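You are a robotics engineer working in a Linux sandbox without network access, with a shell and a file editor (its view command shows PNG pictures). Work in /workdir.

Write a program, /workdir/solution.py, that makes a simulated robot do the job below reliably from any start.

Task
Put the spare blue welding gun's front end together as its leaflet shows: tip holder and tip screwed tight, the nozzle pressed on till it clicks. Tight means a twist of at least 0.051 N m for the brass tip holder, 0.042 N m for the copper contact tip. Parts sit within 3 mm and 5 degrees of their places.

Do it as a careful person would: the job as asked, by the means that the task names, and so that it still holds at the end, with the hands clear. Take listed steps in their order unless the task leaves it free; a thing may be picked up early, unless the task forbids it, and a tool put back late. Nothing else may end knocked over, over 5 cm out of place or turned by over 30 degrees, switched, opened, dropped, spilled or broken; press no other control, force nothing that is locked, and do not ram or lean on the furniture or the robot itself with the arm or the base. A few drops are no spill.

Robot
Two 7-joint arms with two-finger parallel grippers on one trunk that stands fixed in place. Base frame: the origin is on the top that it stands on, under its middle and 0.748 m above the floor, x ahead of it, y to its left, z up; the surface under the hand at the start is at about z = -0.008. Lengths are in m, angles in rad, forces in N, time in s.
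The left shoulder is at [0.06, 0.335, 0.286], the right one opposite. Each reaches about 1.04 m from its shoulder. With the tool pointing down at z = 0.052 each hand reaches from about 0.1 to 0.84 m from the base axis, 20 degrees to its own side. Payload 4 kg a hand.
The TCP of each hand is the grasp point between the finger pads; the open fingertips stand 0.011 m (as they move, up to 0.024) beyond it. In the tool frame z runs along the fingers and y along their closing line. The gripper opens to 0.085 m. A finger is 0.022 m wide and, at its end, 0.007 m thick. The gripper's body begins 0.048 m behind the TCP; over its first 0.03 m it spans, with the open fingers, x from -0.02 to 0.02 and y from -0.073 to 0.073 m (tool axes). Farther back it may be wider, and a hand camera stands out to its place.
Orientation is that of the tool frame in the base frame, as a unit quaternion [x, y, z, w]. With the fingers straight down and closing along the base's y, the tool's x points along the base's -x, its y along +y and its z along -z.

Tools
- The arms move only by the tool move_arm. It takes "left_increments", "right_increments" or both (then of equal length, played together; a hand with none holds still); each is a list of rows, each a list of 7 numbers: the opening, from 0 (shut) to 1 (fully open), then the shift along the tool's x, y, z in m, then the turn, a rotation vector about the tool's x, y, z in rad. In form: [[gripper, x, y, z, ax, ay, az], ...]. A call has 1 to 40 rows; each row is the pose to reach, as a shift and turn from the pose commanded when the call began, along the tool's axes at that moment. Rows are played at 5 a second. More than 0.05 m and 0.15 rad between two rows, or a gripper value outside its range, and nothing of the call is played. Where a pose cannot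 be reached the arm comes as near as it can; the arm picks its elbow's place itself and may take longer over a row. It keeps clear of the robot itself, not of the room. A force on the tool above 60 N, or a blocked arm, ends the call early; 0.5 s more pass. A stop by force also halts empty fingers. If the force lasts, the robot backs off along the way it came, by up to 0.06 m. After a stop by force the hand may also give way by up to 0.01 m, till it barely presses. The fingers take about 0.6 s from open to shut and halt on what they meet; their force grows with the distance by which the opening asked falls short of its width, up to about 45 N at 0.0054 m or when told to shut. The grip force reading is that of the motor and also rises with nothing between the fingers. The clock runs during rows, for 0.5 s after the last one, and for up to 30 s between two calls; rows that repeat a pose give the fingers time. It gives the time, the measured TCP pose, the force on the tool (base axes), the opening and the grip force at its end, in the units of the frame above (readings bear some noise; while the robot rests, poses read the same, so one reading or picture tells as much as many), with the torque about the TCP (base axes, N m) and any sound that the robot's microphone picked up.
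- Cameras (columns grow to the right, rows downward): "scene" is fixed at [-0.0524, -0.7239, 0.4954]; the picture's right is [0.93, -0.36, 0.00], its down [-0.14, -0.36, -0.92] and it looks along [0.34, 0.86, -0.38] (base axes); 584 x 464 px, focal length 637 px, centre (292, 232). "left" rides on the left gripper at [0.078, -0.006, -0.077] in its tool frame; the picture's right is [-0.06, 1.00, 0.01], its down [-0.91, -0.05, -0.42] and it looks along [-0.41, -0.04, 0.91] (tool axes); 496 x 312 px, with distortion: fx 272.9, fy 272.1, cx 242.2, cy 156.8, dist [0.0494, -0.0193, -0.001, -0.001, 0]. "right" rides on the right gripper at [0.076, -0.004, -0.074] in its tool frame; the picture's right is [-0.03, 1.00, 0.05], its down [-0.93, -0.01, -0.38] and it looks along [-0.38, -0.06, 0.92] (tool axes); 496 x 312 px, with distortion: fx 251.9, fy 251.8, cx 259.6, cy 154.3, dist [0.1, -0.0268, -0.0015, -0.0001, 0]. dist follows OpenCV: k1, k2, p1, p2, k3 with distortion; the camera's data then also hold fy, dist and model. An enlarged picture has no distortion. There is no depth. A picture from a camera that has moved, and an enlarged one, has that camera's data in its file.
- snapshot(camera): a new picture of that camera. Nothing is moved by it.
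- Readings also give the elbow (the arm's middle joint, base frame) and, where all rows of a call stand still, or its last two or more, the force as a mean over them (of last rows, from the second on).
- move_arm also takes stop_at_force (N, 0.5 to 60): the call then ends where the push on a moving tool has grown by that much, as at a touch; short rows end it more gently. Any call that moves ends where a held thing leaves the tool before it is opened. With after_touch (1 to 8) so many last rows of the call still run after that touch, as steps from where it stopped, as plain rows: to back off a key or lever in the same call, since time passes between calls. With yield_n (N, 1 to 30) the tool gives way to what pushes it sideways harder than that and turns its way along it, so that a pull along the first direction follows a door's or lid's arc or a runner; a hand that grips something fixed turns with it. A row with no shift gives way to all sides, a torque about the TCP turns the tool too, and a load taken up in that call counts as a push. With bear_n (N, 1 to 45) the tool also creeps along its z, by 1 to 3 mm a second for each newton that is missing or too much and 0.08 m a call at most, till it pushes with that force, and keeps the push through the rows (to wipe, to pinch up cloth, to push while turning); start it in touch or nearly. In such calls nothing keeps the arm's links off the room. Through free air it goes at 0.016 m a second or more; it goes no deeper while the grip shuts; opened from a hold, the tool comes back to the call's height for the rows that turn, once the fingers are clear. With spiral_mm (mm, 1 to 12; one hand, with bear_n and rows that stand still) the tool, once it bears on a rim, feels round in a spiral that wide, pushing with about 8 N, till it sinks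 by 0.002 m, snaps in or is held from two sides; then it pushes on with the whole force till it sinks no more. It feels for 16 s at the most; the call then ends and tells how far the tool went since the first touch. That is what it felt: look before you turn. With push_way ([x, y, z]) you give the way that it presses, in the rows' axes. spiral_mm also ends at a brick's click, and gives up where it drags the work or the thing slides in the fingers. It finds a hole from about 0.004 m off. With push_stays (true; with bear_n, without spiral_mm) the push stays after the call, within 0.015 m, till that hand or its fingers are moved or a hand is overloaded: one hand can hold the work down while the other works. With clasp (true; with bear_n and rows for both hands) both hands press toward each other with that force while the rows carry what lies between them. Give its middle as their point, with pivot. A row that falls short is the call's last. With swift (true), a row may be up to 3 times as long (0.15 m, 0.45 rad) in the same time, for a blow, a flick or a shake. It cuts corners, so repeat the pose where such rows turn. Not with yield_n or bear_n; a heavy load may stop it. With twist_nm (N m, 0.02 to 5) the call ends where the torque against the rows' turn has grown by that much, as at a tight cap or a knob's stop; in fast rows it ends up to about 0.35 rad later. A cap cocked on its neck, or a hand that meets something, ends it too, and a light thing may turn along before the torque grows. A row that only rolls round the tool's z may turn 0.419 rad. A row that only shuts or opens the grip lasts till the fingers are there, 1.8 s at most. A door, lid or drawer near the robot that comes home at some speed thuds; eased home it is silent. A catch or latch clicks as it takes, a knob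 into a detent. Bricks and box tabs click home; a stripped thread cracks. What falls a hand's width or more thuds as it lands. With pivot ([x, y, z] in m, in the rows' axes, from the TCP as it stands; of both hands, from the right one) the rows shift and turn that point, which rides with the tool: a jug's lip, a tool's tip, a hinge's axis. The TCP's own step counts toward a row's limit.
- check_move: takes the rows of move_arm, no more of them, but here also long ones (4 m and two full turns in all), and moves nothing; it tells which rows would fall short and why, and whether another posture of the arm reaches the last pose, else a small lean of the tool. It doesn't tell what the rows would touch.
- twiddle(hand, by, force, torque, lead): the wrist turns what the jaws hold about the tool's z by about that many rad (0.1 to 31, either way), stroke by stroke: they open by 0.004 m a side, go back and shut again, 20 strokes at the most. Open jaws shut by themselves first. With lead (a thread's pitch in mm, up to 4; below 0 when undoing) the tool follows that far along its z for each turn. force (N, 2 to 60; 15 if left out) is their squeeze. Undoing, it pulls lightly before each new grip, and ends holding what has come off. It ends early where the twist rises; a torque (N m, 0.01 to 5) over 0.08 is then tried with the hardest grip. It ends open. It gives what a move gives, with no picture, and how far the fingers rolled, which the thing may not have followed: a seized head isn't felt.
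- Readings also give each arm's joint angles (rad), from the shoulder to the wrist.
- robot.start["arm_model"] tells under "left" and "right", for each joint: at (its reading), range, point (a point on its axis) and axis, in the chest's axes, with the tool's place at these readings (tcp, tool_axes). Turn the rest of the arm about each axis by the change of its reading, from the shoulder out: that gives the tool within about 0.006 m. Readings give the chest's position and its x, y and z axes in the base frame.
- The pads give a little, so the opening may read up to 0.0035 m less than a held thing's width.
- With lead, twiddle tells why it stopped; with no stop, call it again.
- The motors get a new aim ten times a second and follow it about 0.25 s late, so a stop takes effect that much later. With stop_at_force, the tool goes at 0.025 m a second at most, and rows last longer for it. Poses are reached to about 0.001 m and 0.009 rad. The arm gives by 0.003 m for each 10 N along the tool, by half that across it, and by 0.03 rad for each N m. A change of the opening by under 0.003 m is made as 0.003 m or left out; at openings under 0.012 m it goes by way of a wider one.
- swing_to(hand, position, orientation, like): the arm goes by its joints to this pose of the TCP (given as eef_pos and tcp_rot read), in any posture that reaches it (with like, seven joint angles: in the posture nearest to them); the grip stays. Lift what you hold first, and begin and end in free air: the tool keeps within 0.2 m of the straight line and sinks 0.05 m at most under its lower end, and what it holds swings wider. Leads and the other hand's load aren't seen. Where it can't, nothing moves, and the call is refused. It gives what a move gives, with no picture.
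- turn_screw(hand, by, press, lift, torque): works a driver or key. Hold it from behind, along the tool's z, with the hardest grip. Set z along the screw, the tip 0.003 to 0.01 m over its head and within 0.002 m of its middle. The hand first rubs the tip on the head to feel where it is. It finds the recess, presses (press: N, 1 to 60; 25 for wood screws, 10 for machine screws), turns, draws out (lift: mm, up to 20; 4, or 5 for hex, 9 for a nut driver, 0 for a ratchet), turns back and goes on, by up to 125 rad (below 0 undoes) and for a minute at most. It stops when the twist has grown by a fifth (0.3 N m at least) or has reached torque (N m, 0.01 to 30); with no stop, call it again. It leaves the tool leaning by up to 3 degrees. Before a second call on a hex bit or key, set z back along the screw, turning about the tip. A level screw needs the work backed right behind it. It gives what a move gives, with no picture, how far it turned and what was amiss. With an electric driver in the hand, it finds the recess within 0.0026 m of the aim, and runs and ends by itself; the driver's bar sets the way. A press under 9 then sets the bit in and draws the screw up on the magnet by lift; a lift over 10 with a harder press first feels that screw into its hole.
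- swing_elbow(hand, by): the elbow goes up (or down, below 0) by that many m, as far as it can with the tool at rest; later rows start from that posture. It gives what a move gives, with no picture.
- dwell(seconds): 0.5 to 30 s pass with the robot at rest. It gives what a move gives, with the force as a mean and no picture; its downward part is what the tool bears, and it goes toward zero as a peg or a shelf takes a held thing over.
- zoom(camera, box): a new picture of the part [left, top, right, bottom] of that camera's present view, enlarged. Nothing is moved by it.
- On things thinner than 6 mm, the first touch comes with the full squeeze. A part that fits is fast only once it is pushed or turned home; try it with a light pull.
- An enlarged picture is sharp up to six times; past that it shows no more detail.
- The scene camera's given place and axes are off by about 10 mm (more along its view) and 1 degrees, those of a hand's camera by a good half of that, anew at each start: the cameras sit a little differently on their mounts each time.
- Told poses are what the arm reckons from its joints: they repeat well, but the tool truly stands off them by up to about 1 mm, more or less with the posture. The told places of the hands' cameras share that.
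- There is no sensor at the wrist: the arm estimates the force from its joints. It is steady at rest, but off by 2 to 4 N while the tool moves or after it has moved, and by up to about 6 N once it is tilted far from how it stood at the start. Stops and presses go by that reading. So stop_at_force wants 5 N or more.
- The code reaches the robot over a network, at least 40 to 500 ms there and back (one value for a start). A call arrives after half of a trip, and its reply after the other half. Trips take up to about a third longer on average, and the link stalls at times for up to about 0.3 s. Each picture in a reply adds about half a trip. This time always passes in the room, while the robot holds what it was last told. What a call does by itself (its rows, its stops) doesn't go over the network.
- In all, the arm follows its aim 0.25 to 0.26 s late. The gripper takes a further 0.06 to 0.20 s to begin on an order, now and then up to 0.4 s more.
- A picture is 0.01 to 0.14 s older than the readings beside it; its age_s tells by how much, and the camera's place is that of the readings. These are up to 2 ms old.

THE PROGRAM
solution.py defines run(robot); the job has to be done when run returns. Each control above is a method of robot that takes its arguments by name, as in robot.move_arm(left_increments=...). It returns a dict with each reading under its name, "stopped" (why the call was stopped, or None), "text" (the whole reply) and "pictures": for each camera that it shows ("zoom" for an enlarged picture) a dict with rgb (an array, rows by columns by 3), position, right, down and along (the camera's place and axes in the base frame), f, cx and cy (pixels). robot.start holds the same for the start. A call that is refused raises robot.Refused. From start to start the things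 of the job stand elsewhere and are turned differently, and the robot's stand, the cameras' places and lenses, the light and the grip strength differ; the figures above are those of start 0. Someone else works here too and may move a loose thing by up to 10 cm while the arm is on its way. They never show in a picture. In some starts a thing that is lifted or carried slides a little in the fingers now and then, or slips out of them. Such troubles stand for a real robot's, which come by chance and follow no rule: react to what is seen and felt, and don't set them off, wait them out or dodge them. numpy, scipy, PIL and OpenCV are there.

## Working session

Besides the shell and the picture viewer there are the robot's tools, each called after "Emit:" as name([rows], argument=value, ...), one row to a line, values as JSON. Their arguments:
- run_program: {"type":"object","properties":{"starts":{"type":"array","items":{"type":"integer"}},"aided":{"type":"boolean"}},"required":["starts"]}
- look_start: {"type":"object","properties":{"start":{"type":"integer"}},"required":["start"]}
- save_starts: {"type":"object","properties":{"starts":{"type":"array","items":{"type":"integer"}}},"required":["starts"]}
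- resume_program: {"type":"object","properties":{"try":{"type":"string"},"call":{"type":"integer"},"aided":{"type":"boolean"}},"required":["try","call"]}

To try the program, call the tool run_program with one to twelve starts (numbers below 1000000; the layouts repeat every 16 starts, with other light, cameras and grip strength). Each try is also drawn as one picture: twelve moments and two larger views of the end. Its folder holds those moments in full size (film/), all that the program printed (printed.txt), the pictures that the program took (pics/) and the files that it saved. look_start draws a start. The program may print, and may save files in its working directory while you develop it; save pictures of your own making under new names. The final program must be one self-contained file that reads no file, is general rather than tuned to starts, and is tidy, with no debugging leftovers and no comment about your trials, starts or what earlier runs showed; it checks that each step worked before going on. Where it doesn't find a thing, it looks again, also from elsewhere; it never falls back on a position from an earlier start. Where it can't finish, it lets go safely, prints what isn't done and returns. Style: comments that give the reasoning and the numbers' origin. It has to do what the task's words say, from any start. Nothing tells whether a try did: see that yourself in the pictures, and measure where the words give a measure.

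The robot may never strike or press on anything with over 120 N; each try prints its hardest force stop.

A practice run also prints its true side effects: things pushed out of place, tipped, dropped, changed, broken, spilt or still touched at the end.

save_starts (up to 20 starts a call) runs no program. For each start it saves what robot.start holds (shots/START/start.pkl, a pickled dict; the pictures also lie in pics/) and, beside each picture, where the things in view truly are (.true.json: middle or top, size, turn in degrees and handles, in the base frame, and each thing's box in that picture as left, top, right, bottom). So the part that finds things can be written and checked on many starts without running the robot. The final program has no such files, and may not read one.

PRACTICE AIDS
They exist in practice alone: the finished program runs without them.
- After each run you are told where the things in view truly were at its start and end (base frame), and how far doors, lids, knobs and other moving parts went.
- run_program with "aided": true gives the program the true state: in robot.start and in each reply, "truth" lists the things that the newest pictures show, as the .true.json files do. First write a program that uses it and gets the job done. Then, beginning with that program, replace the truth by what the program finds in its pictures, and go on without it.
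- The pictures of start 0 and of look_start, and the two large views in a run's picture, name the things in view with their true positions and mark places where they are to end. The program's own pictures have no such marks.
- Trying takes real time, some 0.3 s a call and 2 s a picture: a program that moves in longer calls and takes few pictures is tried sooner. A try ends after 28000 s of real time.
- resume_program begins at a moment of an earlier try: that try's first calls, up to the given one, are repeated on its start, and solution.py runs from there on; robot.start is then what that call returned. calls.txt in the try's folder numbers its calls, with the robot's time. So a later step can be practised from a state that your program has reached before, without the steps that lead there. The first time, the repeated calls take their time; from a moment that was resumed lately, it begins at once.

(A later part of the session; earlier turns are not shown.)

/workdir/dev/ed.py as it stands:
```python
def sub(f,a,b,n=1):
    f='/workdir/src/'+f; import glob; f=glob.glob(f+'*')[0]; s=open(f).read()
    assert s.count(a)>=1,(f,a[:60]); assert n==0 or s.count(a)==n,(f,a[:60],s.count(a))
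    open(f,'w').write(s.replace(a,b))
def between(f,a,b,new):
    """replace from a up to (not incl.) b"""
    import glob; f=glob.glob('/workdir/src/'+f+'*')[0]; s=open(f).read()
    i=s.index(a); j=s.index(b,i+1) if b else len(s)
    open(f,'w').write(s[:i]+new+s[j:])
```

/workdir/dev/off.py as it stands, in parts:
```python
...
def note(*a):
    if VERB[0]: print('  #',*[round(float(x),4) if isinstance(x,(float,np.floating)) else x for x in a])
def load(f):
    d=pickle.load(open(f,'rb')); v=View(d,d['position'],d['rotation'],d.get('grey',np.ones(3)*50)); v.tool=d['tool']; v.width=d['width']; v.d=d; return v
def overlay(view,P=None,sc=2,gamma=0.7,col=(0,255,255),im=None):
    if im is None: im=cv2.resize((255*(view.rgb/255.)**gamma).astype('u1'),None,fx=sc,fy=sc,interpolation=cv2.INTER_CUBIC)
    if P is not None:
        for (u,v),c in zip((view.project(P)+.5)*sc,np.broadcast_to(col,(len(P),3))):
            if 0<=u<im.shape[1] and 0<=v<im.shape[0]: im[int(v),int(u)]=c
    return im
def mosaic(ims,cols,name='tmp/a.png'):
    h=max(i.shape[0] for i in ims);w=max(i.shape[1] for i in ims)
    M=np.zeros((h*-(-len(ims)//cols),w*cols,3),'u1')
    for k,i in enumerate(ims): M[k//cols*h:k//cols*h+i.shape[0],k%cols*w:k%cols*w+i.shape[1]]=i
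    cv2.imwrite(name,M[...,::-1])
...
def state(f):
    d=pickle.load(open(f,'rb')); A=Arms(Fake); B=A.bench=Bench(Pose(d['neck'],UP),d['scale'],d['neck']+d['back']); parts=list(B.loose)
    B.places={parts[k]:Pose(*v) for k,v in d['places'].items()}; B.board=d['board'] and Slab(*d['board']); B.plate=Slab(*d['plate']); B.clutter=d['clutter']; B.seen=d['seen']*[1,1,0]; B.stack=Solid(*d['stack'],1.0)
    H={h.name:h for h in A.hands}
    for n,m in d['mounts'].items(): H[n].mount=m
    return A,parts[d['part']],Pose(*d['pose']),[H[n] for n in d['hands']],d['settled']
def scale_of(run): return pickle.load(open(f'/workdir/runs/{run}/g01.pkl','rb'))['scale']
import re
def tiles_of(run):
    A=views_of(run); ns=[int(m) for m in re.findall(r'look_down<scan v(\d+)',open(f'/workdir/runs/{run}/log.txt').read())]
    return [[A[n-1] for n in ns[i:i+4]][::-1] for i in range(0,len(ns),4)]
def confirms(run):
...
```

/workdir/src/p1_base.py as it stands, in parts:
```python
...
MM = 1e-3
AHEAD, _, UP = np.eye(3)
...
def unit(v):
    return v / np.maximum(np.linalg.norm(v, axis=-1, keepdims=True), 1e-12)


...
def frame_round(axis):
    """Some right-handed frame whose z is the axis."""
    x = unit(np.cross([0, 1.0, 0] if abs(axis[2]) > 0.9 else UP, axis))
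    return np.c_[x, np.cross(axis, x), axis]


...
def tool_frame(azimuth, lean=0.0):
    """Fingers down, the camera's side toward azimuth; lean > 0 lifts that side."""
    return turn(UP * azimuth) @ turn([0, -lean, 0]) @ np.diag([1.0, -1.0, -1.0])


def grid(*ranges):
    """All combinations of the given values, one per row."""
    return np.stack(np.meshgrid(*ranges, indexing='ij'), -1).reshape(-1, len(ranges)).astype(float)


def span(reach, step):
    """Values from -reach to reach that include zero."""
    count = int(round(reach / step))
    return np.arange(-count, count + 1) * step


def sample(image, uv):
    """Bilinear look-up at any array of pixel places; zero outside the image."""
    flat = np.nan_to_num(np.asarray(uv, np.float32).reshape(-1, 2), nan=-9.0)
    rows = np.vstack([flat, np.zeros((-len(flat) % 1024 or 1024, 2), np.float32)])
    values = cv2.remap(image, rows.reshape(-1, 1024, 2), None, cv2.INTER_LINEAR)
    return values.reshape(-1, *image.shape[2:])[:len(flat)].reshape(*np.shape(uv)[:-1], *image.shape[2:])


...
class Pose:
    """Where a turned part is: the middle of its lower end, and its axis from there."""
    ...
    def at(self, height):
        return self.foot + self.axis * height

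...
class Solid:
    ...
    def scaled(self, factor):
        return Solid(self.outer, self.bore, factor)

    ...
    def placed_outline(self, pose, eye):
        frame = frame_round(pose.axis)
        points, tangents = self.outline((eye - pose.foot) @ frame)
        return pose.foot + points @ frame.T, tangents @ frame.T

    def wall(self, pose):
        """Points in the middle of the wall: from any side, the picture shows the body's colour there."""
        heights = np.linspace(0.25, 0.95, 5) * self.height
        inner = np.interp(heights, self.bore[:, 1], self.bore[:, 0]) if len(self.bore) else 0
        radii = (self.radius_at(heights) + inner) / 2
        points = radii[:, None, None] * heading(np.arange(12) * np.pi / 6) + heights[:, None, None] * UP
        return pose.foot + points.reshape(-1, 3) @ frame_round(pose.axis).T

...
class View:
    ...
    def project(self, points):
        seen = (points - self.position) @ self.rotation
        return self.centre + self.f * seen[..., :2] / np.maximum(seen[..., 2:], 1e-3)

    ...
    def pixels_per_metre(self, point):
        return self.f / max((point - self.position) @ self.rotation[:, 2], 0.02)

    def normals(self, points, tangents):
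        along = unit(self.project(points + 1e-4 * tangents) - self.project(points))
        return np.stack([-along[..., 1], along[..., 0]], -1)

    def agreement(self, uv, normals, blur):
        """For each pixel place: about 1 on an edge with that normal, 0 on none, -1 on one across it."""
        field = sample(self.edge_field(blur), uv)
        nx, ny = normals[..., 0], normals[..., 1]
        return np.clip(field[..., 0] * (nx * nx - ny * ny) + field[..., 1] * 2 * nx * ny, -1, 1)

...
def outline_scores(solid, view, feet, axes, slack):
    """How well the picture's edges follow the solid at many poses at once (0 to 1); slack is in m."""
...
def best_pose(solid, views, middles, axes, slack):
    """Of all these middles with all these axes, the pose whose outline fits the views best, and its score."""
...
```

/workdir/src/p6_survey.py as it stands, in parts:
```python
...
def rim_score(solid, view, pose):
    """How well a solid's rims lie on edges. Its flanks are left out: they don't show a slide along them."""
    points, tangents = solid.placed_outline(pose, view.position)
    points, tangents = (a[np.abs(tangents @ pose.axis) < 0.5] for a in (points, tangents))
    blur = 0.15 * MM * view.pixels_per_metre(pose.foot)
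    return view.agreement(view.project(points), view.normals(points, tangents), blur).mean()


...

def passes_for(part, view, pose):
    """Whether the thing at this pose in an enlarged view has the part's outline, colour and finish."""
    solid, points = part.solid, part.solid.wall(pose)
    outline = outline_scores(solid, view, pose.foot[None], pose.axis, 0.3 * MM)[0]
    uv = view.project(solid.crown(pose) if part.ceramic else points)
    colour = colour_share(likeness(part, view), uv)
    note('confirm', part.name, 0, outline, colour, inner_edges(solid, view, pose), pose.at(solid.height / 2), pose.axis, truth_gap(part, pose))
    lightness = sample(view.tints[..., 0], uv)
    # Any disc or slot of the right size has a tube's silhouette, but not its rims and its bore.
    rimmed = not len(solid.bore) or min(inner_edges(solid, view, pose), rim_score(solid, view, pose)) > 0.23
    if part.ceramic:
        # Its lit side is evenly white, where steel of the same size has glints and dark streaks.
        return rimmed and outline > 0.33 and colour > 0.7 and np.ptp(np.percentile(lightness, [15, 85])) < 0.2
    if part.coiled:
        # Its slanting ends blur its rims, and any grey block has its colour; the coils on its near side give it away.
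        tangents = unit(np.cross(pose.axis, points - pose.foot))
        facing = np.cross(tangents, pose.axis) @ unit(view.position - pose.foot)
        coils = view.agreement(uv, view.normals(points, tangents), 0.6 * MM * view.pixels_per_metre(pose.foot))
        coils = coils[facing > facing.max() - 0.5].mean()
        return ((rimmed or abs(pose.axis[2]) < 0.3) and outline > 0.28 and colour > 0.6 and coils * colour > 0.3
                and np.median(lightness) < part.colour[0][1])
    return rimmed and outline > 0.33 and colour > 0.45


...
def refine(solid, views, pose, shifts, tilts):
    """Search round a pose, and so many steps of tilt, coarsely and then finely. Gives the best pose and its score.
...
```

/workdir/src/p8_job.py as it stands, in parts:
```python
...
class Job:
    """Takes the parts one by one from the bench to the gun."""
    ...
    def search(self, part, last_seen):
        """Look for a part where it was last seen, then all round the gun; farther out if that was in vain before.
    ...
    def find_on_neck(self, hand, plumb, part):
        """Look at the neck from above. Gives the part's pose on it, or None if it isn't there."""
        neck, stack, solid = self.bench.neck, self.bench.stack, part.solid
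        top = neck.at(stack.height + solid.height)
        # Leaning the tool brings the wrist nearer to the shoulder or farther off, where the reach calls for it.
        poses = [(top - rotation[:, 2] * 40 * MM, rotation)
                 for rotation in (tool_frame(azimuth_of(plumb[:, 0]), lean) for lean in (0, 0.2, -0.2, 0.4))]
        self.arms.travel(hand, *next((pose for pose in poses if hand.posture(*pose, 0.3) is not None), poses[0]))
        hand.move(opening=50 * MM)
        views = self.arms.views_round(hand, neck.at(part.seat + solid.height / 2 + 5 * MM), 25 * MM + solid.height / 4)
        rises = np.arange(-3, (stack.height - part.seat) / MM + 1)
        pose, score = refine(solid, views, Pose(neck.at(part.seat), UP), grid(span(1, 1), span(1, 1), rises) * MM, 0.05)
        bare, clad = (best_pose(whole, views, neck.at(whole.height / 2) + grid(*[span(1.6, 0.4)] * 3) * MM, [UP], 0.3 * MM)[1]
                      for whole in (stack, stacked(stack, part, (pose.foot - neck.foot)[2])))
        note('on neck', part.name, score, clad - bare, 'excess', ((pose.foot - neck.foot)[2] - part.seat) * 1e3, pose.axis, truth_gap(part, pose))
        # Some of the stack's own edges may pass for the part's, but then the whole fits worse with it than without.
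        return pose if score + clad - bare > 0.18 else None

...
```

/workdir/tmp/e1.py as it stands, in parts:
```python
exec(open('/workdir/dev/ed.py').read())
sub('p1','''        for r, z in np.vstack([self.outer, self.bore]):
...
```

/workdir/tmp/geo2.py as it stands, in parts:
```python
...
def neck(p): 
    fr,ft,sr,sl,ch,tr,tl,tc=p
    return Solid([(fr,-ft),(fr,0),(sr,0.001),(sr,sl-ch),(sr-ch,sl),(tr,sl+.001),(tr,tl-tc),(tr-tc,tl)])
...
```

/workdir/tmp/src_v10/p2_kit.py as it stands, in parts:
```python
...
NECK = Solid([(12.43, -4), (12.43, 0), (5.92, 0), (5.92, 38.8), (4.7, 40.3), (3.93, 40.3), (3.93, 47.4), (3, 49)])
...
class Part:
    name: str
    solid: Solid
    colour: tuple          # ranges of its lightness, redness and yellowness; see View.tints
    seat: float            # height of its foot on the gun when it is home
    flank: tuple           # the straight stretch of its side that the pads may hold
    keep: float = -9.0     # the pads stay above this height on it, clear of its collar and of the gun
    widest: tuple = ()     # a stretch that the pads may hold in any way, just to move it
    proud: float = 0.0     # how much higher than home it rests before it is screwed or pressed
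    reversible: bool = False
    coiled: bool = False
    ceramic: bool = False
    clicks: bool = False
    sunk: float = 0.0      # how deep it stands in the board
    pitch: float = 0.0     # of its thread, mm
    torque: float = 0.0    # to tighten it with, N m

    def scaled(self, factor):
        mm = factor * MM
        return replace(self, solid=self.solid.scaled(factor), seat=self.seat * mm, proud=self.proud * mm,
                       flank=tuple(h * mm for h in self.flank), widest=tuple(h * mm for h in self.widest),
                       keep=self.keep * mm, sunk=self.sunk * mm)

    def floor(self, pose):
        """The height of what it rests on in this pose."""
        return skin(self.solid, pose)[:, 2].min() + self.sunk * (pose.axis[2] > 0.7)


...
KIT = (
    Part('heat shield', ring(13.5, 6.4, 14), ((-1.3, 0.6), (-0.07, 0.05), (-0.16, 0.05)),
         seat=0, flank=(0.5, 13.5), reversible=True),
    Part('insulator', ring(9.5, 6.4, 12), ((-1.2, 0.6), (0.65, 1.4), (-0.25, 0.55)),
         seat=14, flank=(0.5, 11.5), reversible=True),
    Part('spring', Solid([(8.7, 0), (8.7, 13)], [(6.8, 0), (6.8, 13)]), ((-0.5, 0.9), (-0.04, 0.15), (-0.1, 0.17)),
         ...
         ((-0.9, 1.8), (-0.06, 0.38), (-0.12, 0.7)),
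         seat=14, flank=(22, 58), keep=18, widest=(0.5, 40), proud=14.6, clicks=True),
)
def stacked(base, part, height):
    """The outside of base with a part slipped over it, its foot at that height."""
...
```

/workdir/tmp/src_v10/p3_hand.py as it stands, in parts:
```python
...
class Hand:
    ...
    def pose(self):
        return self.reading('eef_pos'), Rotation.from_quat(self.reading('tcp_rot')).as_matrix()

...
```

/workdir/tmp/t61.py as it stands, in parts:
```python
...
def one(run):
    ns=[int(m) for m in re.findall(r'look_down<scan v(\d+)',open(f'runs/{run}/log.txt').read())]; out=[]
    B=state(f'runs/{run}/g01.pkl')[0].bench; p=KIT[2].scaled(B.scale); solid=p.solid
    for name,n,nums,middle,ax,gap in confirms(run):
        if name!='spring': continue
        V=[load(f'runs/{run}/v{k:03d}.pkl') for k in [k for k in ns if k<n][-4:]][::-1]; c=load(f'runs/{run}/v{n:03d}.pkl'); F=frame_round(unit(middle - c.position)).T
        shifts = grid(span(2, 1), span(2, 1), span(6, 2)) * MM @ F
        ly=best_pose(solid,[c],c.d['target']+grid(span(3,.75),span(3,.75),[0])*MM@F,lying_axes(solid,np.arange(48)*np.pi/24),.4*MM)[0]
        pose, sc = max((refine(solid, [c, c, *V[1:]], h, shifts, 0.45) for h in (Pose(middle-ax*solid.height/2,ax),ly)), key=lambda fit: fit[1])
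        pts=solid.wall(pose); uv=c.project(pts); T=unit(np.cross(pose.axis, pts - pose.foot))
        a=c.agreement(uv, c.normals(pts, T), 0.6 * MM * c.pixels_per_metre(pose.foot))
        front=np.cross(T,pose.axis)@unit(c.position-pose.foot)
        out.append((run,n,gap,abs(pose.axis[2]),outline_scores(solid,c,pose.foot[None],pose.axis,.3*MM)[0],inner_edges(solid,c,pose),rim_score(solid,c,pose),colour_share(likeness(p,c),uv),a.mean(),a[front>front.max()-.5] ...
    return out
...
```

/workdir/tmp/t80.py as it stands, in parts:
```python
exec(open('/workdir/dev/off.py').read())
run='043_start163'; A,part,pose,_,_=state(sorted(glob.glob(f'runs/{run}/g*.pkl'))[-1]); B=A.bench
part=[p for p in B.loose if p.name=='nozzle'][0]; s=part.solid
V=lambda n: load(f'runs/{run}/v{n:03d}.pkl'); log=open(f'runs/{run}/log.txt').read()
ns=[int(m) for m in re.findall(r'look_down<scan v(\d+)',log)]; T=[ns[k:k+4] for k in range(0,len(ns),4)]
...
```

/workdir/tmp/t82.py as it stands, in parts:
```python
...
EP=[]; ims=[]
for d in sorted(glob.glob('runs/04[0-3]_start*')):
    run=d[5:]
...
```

View /workdir/tmp/a.png

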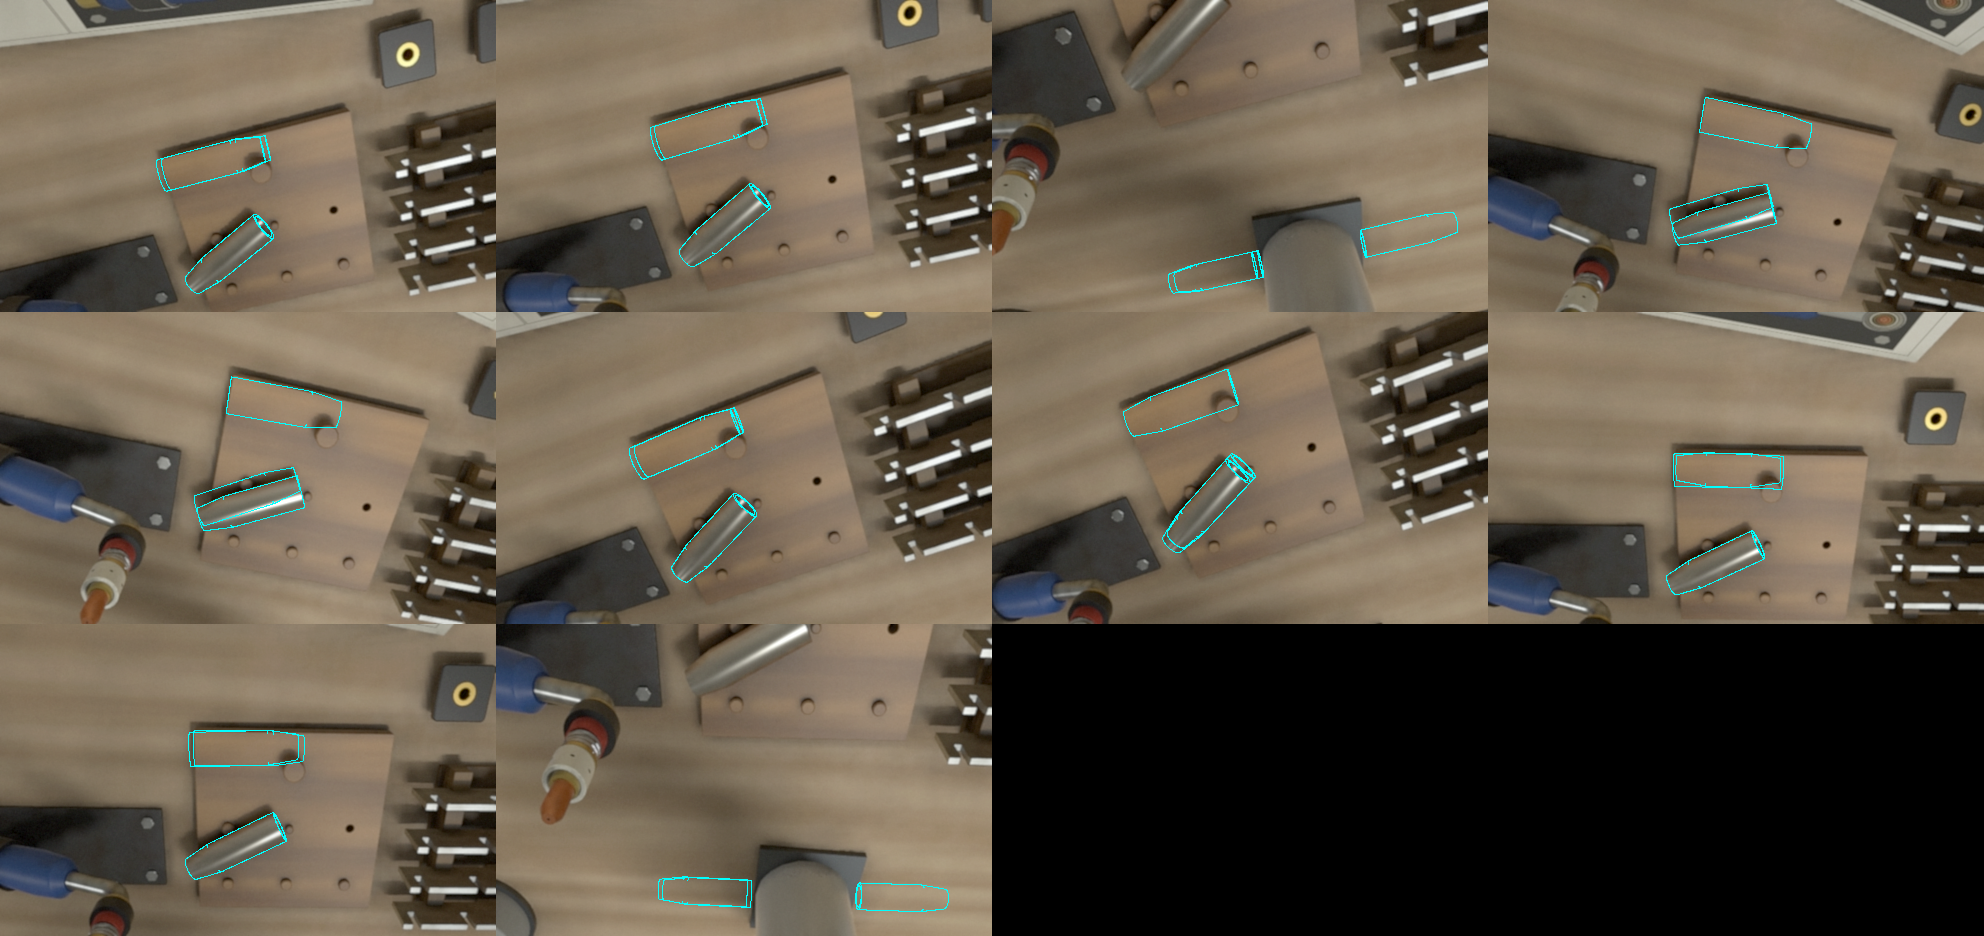

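```bash
cd /workdir && cat > tmp/t84.py <<'E'
exec(open('/workdir/dev/off.py').read())
import os
ims=[]
def feats(part,view,pose):
    s=part.solid; pts=s.wall(pose); uv=view.project(pts)
    t=unit(np.cross(pose.axis,pts-pose.foot)); facing=np.cross(t,pose.axis)@unit(view.position-pose.foot); near=facing>facing.max()-.5
    st=view.agreement(uv,view.normals(pts,np.tile(pose.axis,(len(pts),1))),.6*MM*view.pixels_per_metre(pose.foot))
    T=sample(view.tints,uv)
    return f'streak {st[near].mean():.2f} spread {np.ptp(np.percentile(T[:,0],[15,85])):.2f} tint {np.median(T[near],0).round(2)}'
runs=[d[5:] for d in sorted(glob.glob('runs/04[0-3]_start*')) if os.path.exists(d+'/g01.pkl')]
for run in runs[int(sys.argv[1])::2]:
    part=KIT[6].scaled(scale_of(run)); s=part.solid; k=0
    for name,n,nums,mid,ax,gap in confirms(run):
        if name!='nozzle': continue
        k+=1
        if k>(50 if '163' in run else 4): break
        close=load(f'runs/{run}/v{n:03d}.pkl'); sight=frame_round(unit(mid-close.position)).T*MM
        p,sc=refine(s,[close],Pose(mid-ax*s.height/2,ax),grid(span(4,1),span(4,1),span(8,4))@sight,1)
        print(run,n,'gap',round(gap),'was',nums[1],'now %.2f'%outline_scores(s,close,p.foot[None],p.axis,.3*MM)[0],'rim %.2f'%rim_score(s,close,p),passes_for(part,close,p),'z %.1f'%p.axis[2],feats(part,close,p),flush=True)
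E
(python3 tmp/t84.py 0 > tmp/o1.txt 2>&1 &  python3 tmp/t84.py 1 > tmp/o2.txt 2>&1; wait); cat tmp/o1.txt tmp/o2.txt | grep -v "z 1.0" | cut -c10- | awk '$7>0.3'; cat tmp/o1.txt tmp/o2.txt | grep  "z 1.0" | awk '{printf "%s %.2f>%s %s %s | ", $4,$6,$8,$10,substr($11,1,1)}'
```

```text
130 35 gap 51 was 0.1895 now 0.24 rim 0.28 False z 0.0 streak -0.01 spread 0.59 tint [0.38 0.23 0.21]
163 179 gap 174 was 0.3174 now 0.36 rim 0.19 False z 0.0 streak 0.09 spread 1.04 tint [-0.17  0.16  0.21]
163 180 gap 181 was 0.2913 now 0.26 rim 0.01 False z 0.0 streak -0.04 spread 1.40 tint [0.05 0.17 0.28]
163 181 gap 168 was 0.2257 now 0.32 rim 0.22 False z 0.0 streak 0.12 spread 2.20 tint [-0.48  0.19  0.34]
163 182 gap 30 was 0.1999 now 0.18 rim 0.08 False z 0.0 streak 0.21 spread 0.88 tint [0.44 0.22 0.21]
163 187 gap 172 was 0.2358 now 0.31 rim 0.22 False z 0.0 streak 0.08 spread 2.15 tint [-0.43  0.2   0.35]
163 188 gap 27 was 0.1886 now 0.19 rim 0.18 False z -0.1 streak 0.24 spread 0.92 tint [0.32 0.23 0.25]
163 189 gap 168 was 0.2026 now 0.28 rim 0.21 False z -0.1 streak 0.16 spread 1.08 tint [0.2  0.15 0.15]
163 190 gap 50 was 0.249 now 0.24 rim -0.02 False z 0.0 streak -0.00 spread 0.13 tint [0.22 0.23 0.19]
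163 195 gap 217 was 0.1461 now 0.29 rim -0.02 False z 0.0 streak 0.12 spread 1.33 tint [ 0.29 -0.   -0.01]
163 196 gap 205 was 0.2724 now 0.35 rim -0.11 False z 0.0 streak 0.13 spread 0.45 tint [-0.1  -0.01 -0.03]
163 197 gap 190 was 0.1818 now 0.25 rim 0.14 False z 0.0 streak 0.06 spread 0.11 tint [0.49 0.14 0.15]
163 198 gap 171 was 0.2463 now 0.25 rim -0.10 False z -0.3 streak 0.14 spread 0.33 tint [0.65 0.16 0.15]
163 203 gap 204 was 0.1738 now 0.25 rim 0.07 False z 0.0 streak 0.16 spread 0.99 tint [-0.36 -0.01  0.01]
163 204 gap 54 was 0.1489 now 0.28 rim 0.06 False z 0.0 streak 0.10 spread 0.24 tint [0.22 0.22 0.17]
163 205 gap 53 was 0.1847 now 0.17 rim -0.00 False z 0.0 streak -0.06 spread 0.14 tint [0.28 0.22 0.18]
163 206 gap 37 was 0.1401 now 0.19 rim 0.12 False z 0.0 streak 0.05 spread 0.25 tint [0.28 0.2  0.17]
163 211 gap 341 was 0.3499 now 0.39 rim -0.02 False z 0.0 streak 0.09 spread 2.04 tint [-0.51  0.27  0.44]
163 212 gap 370 was 0.3484 now 0.39 rim -0.07 False z 0.0 streak -0.14 spread 2.09 tint [-0.19  0.19  0.32]
163 213 gap 344 was 0.2749 now 0.38 rim -0.01 False z 0.0 streak 0.06 spread 1.42 tint [-0.58  0.28  0.44]
163 214 gap 368 was 0.3021 now 0.29 rim -0.04 False z 0.0 streak 0.02 spread 2.21 tint [-0.41  0.22  0.37]
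163 219 gap 236 was 0.1636 now 0.17 rim 0.09 False z 0.0 streak 0.05 spread 2.05 tint [-0.94  0.05  0.01]
163 224 gap 465 was 0.219 now 0.24 rim 0.08 False z 0.0 streak 0.14 spread 0.59 tint [ 0.73 -0.   -0.01]
163 225 gap 446 was 0.2105 now 0.40 rim 0.23 False z 0.1 streak 0.10 spread 0.57 tint [ 0.72 -0.   -0.01]
163 226 gap 341 was 0.1677 now 0.14 rim 0.03 False z 0.0 streak -0.20 spread 0.41 tint [0.27 0.1  0.1 ]
163 227 gap 547 was 0.1972 now 0.30 rim 0.08 False z -0.1 streak 0.21 spread 0.47 tint [ 0.96 -0.   -0.01]
163 232 gap 487 was 0.1955 now 0.23 rim 0.09 False z 0.0 streak 0.04 spread 0.42 tint [ 0.68 -0.01  0.01]
163 233 gap 494 was 0.1735 now 0.20 rim -0.04 False z 0.0 streak 0.06 spread 0.34 tint [ 0.74 -0.01  0.01]
163 238 gap 183 was 0.1376 now 0.21 rim 0.06 False z 0.0 streak -0.00 spread 0.95 tint [0.01 0.15 0.14]
163 243 gap 367 was 0.0977 now 0.13 rim -0.03 False z 0.0 streak -0.01 spread 0.41 tint [0.22 0.15 0.18]
163 244 gap 344 was 0.1491 now 0.16 rim -0.03 False z 0.0 streak 0.01 spread 0.49 tint [0.23 0.15 0.18]
163 245 gap 353 was 0.121 now 0.13 rim -0.05 False z 0.0 streak -0.03 spread 0.45 tint [0.12 0.16 0.19]
163 250 gap 81 was 0.2397 now 0.20 rim 0.20 False z 0.0 streak -0.10 spread 0.28 tint [0.61 0.2  0.17]
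163 251 gap 9 was 0.3471 now 0.47 rim 0.18 False z 0.0 streak 0.36 spread 1.29 tint [0.19 0.13 0.16]
163 252 gap 47 was 0.252 now 0.27 rim 0.32 False z 0.0 streak 0.08 spread 0.25 tint [0.44 0.2  0.12]
163 253 gap 59 was 0.2457 now 0.16 rim -0.00 False z 0.0 streak -0.01 spread 0.24 tint [0.26 0.2  0.17]
163 258 gap 9 was 0.3817 now 0.52 rim 0.19 False z 0.0 streak 0.37 spread 1.15 tint [0.12 0.17 0.21]
163 259 gap 83 was 0.1699 now 0.15 rim 0.04 False z 0.0 streak -0.14 spread 0.25 tint [0.54 0.21 0.18]
163 260 gap 31 was 0.1443 now 0.14 rim 0.08 False z 0.0 streak 0.18 spread 0.79 tint [0.41 0.2  0.18]
163 261 gap 108 was 0.1577 now 0.23 rim 0.16 False z 0.0 streak 0.08 spread 0.09 tint [0.65 0.22 0.19]
163 266 gap 81 was 0.2399 now 0.20 rim 0.19 False z 0.0 streak -0.07 spread 0.23 tint [0.66 0.19 0.16]
163 267 gap 82 was 0.222 now 0.31 rim 0.60 False z 0.0 streak 0.06 spread 0.20 tint [0.63 0.2  0.17]
163 268 gap 209 was 0.3224 now 0.22 rim 0.11 False z 0.0 streak 0.04 spread 1.35 tint [ 0.4  -0.    0.01]
163 269 gap 208 was 0.2549 now 0.26 rim 0.10 False z 0.0 streak 0.15 spread 0.32 tint [-0.18 -0.06 -0.17]
163 274 gap 56 was 0.1923 now 0.23 rim 0.51 False z 0.0 streak 0.09 spread 0.19 tint [0.39 0.18 0.11]
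163 279 gap 202 was 0.2288 now 0.26 rim -0.05 False z 0.0 streak 0.05 spread 2.02 tint [-0.57  0.26  0.41]
163 280 gap 374 was 0.1915 now 0.22 rim -0.08 False z 0.0 streak 0.04 spread 2.25 tint [-0.59  0.23  0.39]
163 281 gap 229 was 0.1967 now 0.27 rim -0.15 False z 0.0 streak 0.05 spread 2.21 tint [-0.6   0.28  0.45]
163 282 gap 198 was 0.2999 now 0.31 rim -0.11 False z 0.0 streak 0.34 spread 2.68 tint [-0.26  0.15  0.18]
163 287 gap 122 was 0.1458 now 0.19 rim 0.07 False z 0.0 streak 0.08 spread 1.07 tint [-0.03  0.01 -0.04]
174 156 gap 199 was 0.1914 now 0.20 rim 0.35 False z 0.0 streak 0.04 spread 0.12 tint [0.74 0.21 0.09]
1 0.55>0.56 0.63 T | 2 0.23>0.36 0.33 T | 8 0.37>0.52 0.50 T | 9 0.32>0.46 0.51 T | 4 0.40>0.41 0.52 T | 2 0.49>0.49 0.55 T | 2 0.52>0.52 0.58 T | 2 0.61>0.61 0.61 T | 3 0.57>0.57 0.65 T | 2 0.50>0.51 0.59 T | 3 0.49>0.49 0.55 T | 3 0.54>0.53 0.61 T | 1 0.38>0.37 0.51 T | 1 0.49>0.49 0.54 T | 3 0.44>0.44 0.51 T | 2 0.45>0.46 0.50 T | 4 0.71>0.72 0.73 T | 2 0.52>0.53 0.62 T | 1 0.48>0.49 0.61 T | 3 0.47>0.47 0.58 T | 1 0.46>0.47 0.54 T | 3 0.40>0.40 0.53 T | 2 0.46>0.47 0.58 T | 2 0.45>0.45 0.55 T | 4 0.50>0.50 0.55 T | 4 0.48>0.49 0.55 T | 2 0.49>0.50 0.61 T | 2 0.42>0.43 0.54 T | 1 0.51>0.55 0.63 T | 2 0.62>0.63 0.67 T | 1 0.54>0.54 0.61 T | 1 0.41>0.41 0.52 T | 2 0.43>0.43 0.53 T | 2 0.37>0.37 0.50 T | 1 0.46>0.48 0.56 T | 2 0.49>0.49 0.56 T | 3 0.49>0.49 0.59 T | 2 0.49>0.49 0.57 T | 2 0.47>0.47 0.57 T | 0 0.39>0.40 0.51 T | 1 0.43>0.45 0.51 T | 2 0.55>0.55 0.61 T | 2 0.46>0.46 0.58 T | 1 0.44>0.44 0.51 T | 1 0.49>0.49 0.59 T | 3 0.41>0.41 0.52 T | 2 0.61>0.61 0.69 T | 2 0.54>0.54 0.58 T | 3 0.57>0.57 0.61 T | 2 0.60>0.62 0.66 T | 3 0.63>0.63 0.67 T | 1 0.52>0.54 0.62 T | 2 0.57>0.58 0.66 T | 3 0.69>0.69 0.68 T | 3 0.55>0.55 0.60 T | 3 0.56>0.56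 0.60 T | 1 0.58>0.58 0.65 T | 2 0.56>0.56 0.61 T | 1 0.64>0.64 0.68 T | 1 0.56>0.57 0.61 T | 2 0.49>0.49 0.60 T | 2 0.50>0.51 0.62 T | 2 0.42>0.42 0.54 T | 
```

```bash
cd /workdir && cat > tmp/e2.py <<'E'
exec(open('/workdir/dev/ed.py').read())
sub('p6','''def passes_for(part''','''def stripes(solid, view, pose):
    """Edges on the side that faces the camera: up to 1 where they run round the solid, down to -1 where along it."""
    points = solid.wall(pose)
    tangents = unit(np.cross(pose.axis, points - pose.foot))
    facing = np.cross(tangents, pose.axis) @ unit(view.position - pose.foot)
    blur = 0.6 * MM * view.pixels_per_metre(pose.foot)
    return view.agreement(view.project(points), view.normals(points, tangents), blur)[facing > facing.max() - 0.5].mean()


def passes_for(part''')
sub('p6','''    solid, points = part.solid, part.solid.wall(pose)
''','''    solid, lying = part.solid, abs(pose.axis[2]) < 0.3
''')
sub('p6','if part.ceramic else points)','if part.ceramic else solid.wall(pose))')
between('p6','''        tangents = unit(np.cross(pose.axis, points - pose.foot))
        facing''','''    return rimmed and outline > 0.33 and colour > 0.45''','''        return ((rimmed or lying) and outline > 0.28 and colour > 0.6 and stripes(solid, view, pose) * colour > 0.3
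                and np.median(lightness) < part.colour[0][1])
    if part.polished and lying:
        # It mirrors the wood, which hides its rims, and the lamps, which draw streaks along it.
        return outline > 0.35 and colour > 0.45 and stripes(solid, view, pose) < -0.2
''')
sub('p6',"note('confirm', part.name, 0, outline","note('confirm', part.name, stripes(solid, view, pose), outline")
sub('p2','''    clicks: bool = False
''','''    polished: bool = False
    clicks: bool = False
''')
sub('p2','proud=14.6, clicks=True','proud=14.6, polished=True, clicks=True')
sub('p8','''        pose, score = refine(solid, views, Pose(neck.at(part.seat), UP), grid(span(1, 1), span(1, 1), rises) * MM, 0.05)
''','''        # Short of home it may lean by 0.12 rad, which takes a long part's middle aside.
        aside = span(1 + solid.height / (40 * MM), 1)
        pose, score = refine(solid, views, Pose(neck.at(part.seat), UP), grid(aside, aside, rises) * MM, 0.12 / solid.tilt_step)
''')
E
python3 tmp/e2.py
cat > tmp/t85.py <<'E'
exec(open('/workdir/dev/off.py').read())
import os
runs=[d[5:] for d in sorted(glob.glob('runs/04[1-3]_start*')) if os.path.exists(d+'/g01.pkl')]
for run in runs[int(sys.argv[1])::2]:
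    A=state(f'runs/{run}/g01.pkl')[0]; B=A.bench; parts={p.name:p for p in B.loose}; last=[]
    for l in open(f'runs/{run}/log.txt'):
        m=re.search(r'views_round<find_on_neck v(\d+)',l)
        if m: last.append(int(m.group(1)))
        m=re.search(r'# on neck ([a-z ]+) (\S+) (\S+) excess (\S+) (\[.*?\])',l)
        if m:
            part=parts[m.group(1)]; views=[load(f'runs/{run}/v{n:03d}.pkl') for n in [last[-1]]+last[:-1]]; n=last[0]; last=[]
            st=NECK.scaled(B.scale)
            for p in B.loose[:B.loose.index(part)]: st=stacked(st,p,p.seat)
            B.stack=st; J=Job.__new__(Job); J.bench=B; J.arms=type('A',(),dict(travel=lambda *a:0,views_round=lambda *a:views))(); H=type('H',(),dict(posture=lambda *a:1,move=lambda *a,**k:0))()
            got=[]; note=lambda *a: got.append(a); t0=time.time(); r=J.find_on_neck(H,tool_frame(0),part); a=got[-1]
            t=views[0].d['truth'].get(part.name.split()[-1]); tr=(np.array(t['centre'])-B.neck.at(part.seat+part.solid.height/2))*1e3 if t else np.zeros(3)
            old=[float(m.group(i)) for i in(2,3,4)]
            flag='!' if (old[0]+old[1]>.18)!=(r is not None) or (r is not None and (abs(a[5]-tr[2])>2.2 or np.hypot(*tr[:2])>8)) or (r is None and np.hypot(*tr[:2])<8) else ('~' if r is None or r.axis[2]<.999 else ' ')
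            print(flag,run,n,part.name,'old %.2f %.2f %.1f'%tuple(old),m.group(5),'new %.2f %.2f %.1f'%(a[2],a[3],a[5]),a[6].round(2),'true',tr.round(),t and t['tilt'],'%.1fs'%(time.time()-t0),flush=True)
E
(python3 tmp/t85.py 0 > tmp/o1.txt 2>&1 &  python3 tmp/t85.py 1 > tmp/o2.txt 2>&1; wait); cat tmp/o1.txt tmp/o2.txt | wc -l; cat tmp/o1.txt tmp/o2.txt | grep -v "^  "
```

```text
349
! 041_start128 204 insulator old 0.29 -0.00 4.2 [0. 0. 1.] new 0.29 -0.00 4.2 [0. 0. 1.] true [ 1. -1.  2.] 0 0.6s
! 041_start132 90 tip holder old 0.48 0.15 0.6 [0. 0. 1.] new 0.48 0.15 0.6 [0. 0. 1.] true [ 0.  0. -2.] 0 0.7s
! 041_start132 101 diffuser old 0.56 0.15 0.4 [0. 0. 1.] new 0.56 0.15 0.4 [0. 0. 1.] true [ 0.  0. -2.] 0 0.9s
! 041_start132 112 contact tip old 0.43 0.05 4.6 [0. 0. 1.] new 0.43 0.05 4.6 [0. 0. 1.] true [0. 0. 2.] 0 1.0s
! 041_start141 59 heat shield old 0.22 0.16 0.2 [0. 0. 1.] new 0.22 0.16 0.2 [0. 0. 1.] true [-1.  1. -2.] 0 0.7s
! 042_start140 127 nozzle old 0.40 0.15 1.8 [0. 0. 1.] new 0.40 0.15 1.8 [0. 0. 1.] true [ 0.  0. -1.] 0 2.1s
~ 043_start161 91 tip holder old 0.11 -0.29 -4.8 [0. 0. 1.] new 0.16 -0.29 -4.9 [-0.05 -0.25  0.97] true [  15.  -25. -162.] 81 0.8s
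~ 043_start163 108 tip holder old 0.14 -0.29 -5.3 [-0.0998  0.0499  0.9938] new 0.16 -0.27 -5.0 [-0.2  -0.1   0.98] true [ -55.   17. -165.] 0 0.8s
~ 043_start163 172 nozzle old 0.02 -0.33 73.2 [0. 0. 1.] new 0.12 -0.34 -5.4 [0. 0. 1.] true [  16.  -83. -152.] 90 2.5s
~ 043_start169 114 contact tip old 0.07 -0.17 2.5 [-0.0998 -0.0499  0.9938] new 0.12 -0.17 -2.0 [-0.15  0.25  0.96] true [ -97.   35. -183.] 90 0.8s
~ 043_start172 130 contact tip old 0.06 -0.09 4.7 [ 0.     -0.0998  0.995 ] new 0.09 -0.04 -2.2 [-0.19 -0.25  0.95] true [  10.  -45. -187.] 90 1.0s
~ 041_start131 108 contact tip old 0.07 -0.10 -2.6 [-0.0997  0.0997  0.99  ] new 0.09 -0.11 -3.1 [-0.15  0.2   0.97] true [  36. -182. -180.] 0 0.9s
~ 041_start135 71 spring old 0.15 -0.09 -5.4 [ 0.0499 -0.0998  0.9938] new 0.19 -0.12 -5.0 [ 0.24 -0.25  0.94] true [ 143.   25. -148.] 0 0.7s
! 041_start139 66 insulator old 0.34 0.05 2.0 [0. 0. 1.] new 0.34 0.05 2.0 [0. 0. 1.] true [ 1. -0. -0.] 180 0.7s
~ 041_start99 61 insulator old 0.08 -0.17 3.5 [ 0.0997 -0.0997  0.99  ] new 0.08 -0.14 2.4 [-0.05 -0.25  0.97] true [-213.   69. -134.] 90 0.7s
~ 043_start162 83 tip holder old 0.18 -0.25 -5.3 [0.0499 0.0998 0.9938] new 0.18 -0.25 -5.3 [0.05 0.1  0.99] true [ -51.    7. -155.] 0 0.8s
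~ 043_start162 119 contact tip old 0.09 -0.17 6.5 [0.     0.0998 0.995 ] new 0.11 -0.16 -0.4 [-0.15  0.25  0.96] true [ -74.   30. -186.] 90 0.9s
~ 043_start162 139 contact tip old 0.07 -0.20 5.2 [0. 0. 1.] new 0.12 -0.16 -1.9 [0.05 0.25 0.97] true [ -17.  -25. -182.] 114 0.8s
~ 043_start162 173 nozzle old 0.27 -0.00 17.4 [ 0.     -0.05    0.9988] new 0.42 -0.01 20.7 [ 0.   -0.06  1.  ] true [-1. -2. 19.] 3 1.9s
~ 043_start166 131 contact tip old 0.08 -0.13 -0.6 [ 0.0997 -0.0997  0.99  ] new 0.30 -0.15 -4.5 [0.24 0.25 0.94] true [  11. -186. -170.] 90 0.8s
~ 043_start166 175 contact tip old 0.07 -0.09 -1.6 [-0.0997  0.0997  0.99  ] new 0.07 -0.08 -3.9 [0.   0.2  0.98] true [ -10. -136. -170.] 90 0.8s
~ 043_start166 187 contact tip old 0.08 -0.09 -2.0 [0. 0. 1.] new 0.32 -0.14 -4.8 [0.15 0.25 0.96] true [ -36. -205. -170.] 90 0.8s
! 043_start166 204 contact tip old 0.06 -0.07 -2.0 [0. 0. 1.] new 0.31 -0.13 -4.8 [0.15 0.25 0.96] true [  21.  -32. -184.] 90 0.8s
~ 043_start166 223 contact tip old 0.06 -0.12 2.6 [ 0.05   -0.05    0.9975] new 0.07 -0.07 -4.3 [-0.25  0.05  0.97] true [  10.  324. -184.] 90 0.8s
! 043_start170 70 insulator old 0.25 -0.03 2.6 [0. 0. 1.] new 0.25 -0.03 2.6 [0. 0. 1.] true [-1. -0. -0.] 0 0.7s
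! 043_start170 73 insulator old 0.25 -0.04 3.2 [0. 0. 1.] new 0.25 -0.04 3.2 [0. 0. 1.] true [-1. -0. -0.] 0 0.6s
! 043_start170 76 insulator old 0.25 -0.03 2.6 [0. 0. 1.] new 0.25 -0.03 2.6 [0. 0. 1.] true [-1. -0. -0.] 0 0.6s
! 043_start170 129 contact tip old 0.11 -0.13 0.8 [0.05   0.     0.9988] new 0.41 -0.11 -4.5 [0.24 0.25 0.94] true [   5.  -68. -173.] 90 0.8s
~ 043_start174 120 contact tip old 0.10 -0.16 0.7 [-0.0998  0.0499  0.9938] new 0.22 -0.15 -4.5 [0.24 0.25 0.94] true [  39.  -37. -183.] 90 0.8s
! 043_start174 149 nozzle old 0.12 -0.06 4.0 [0. 0. 1.] new 0.32 -0.06 20.5 [-0.02  0.08  1.  ] true [-1.  3. 22.] 5 2.1s
```

```bash
cd /workdir && cat > tmp/e3.py <<'E'
exec(open('/workdir/dev/ed.py').read())
sub('p8','''        # Short of home it may lean by 0.12 rad, which takes a long part's middle aside.
        aside = span(1 + solid.height / (40 * MM), 1)
''','''        # Short of home it may lean by some 0.07 rad, which takes a long part's middle aside.
        aside = span(max(0.07 * solid.height / 2 / MM, 1), 1)
''')
sub('p8','0.12 / solid.tilt_step','0.07 / solid.tilt_step')
E
python3 tmp/e3.py
cat tmp/o1.txt tmp/o2.txt | grep -v "^[~]" | python3 -c "
import sys,re,collections,numpy as np
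D=collections.defaultdict(list)
for l in sys.stdin:
    m=re.search(r'start\d+ \d+ ([a-z ]+) old (\S+) (\S+) (\S+).*true \[(.*?)\]',l); t=np.array(m.group(5).split(),float)
    if np.hypot(*t[:2])<8: D[m.group(1)].append((float(m.group(2))+float(m.group(3)),float(m.group(4))-t[2]))
for k,v in D.items(): v=np.array(v); print(k,len(v),np.sort(v[:,0])[:8].round(2),np.sort(v[:,1])[[0,1,2,-4,-3,-2,-1]].round(1))
"
cat > tmp/t86.py <<'E'
exec(open('/workdir/dev/off.py').read())
ims=[]
for run,n in (('043_start170',70),('041_start139',66)):
    B=state(f'runs/{run}/g01.pkl')[0].bench; part=B.loose[1]; s=part.solid
    views=[load(f'runs/{run}/v{k:03d}.pkl') for k in (n+2,n,n+1)]
    for z in np.arange(-2,5,.5): print(z,'%.2f'%best_pose(s,views,B.neck.at(part.seat+s.height/2+z*MM)+grid(span(2,.25),span(2,.25),[0])*MM,[UP],.2*MM)[1],end=' | ')
    print()
    p,_=refine(s,views,Pose(B.neck.at(part.seat),UP),grid(span(1,1),span(1,1),np.arange(-3,30))*MM,.4)
    for v in views:
        u=(v.project(p.at(.006))*3).astype(int); ims.append(overlay(v,s.placed_outline(p,v.position)[0],sc=3)[max(u[1]-220,0):u[1]+220,max(u[0]-280,0):u[0]+280])
mosaic(ims,3)
E
python3 tmp/t86.py
```

```text
heat shield 44 [0.3  0.31 0.31 0.31 0.31 0.31 0.33 0.34] [-0.6 -0.4 -0.4  1.6  1.6  2.   2.2]
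insulator 77 [0.21 0.22 0.22 0.24 0.25 0.25 0.25 0.26] [0.  0.  0.  2.2 2.6 2.6 3.2]
spring 30 [0.36 0.4  0.42 0.43 0.44 0.45 0.46 0.46] [-1.2 -1.  -0.6  1.4  1.6  1.8  2. ]
tip holder 60 [0.57 0.58 0.63 0.63 0.64 0.64 0.65 0.65] [-1.  -1.  -0.6  1.6  1.6  2.   2.6]
diffuser 30 [0.49 0.57 0.59 0.62 0.62 0.64 0.64 0.66] [-1.  -0.4  0.   1.6  1.8  2.   2.4]
contact tip 58 [0.45 0.46 0.47 0.48 0.48 0.49 0.5  0.5 ] [-0.2  0.   0.   2.   2.   2.2  2.6]
nozzle 31 [0.06 0.37 0.38 0.4  0.42 0.43 0.49 0.55] [-18.   -3.2  -0.4   2.2   2.2   2.4   2.8]
-2.0 0.21 | -1.5 0.23 | -1.0 0.25 | -0.5 0.26 | 0.0 0.27 | 0.5 0.28 | 1.0 0.29 | 1.5 0.28 | 2.0 0.27 | 2.5 0.27 | 3.0 0.25 | 3.5 0.24 | 4.0 0.22 | 4.5 0.20 | 
-2.0 0.23 | -1.5 0.25 | -1.0 0.26 | -0.5 0.28 | 0.0 0.31 | 0.5 0.33 | 1.0 0.35 | 1.5 0.35 | 2.0 0.35 | 2.5 0.32 | 3.0 0.30 | 3.5 0.27 | 4.0 0.24 | 4.5 0.22 | 
```

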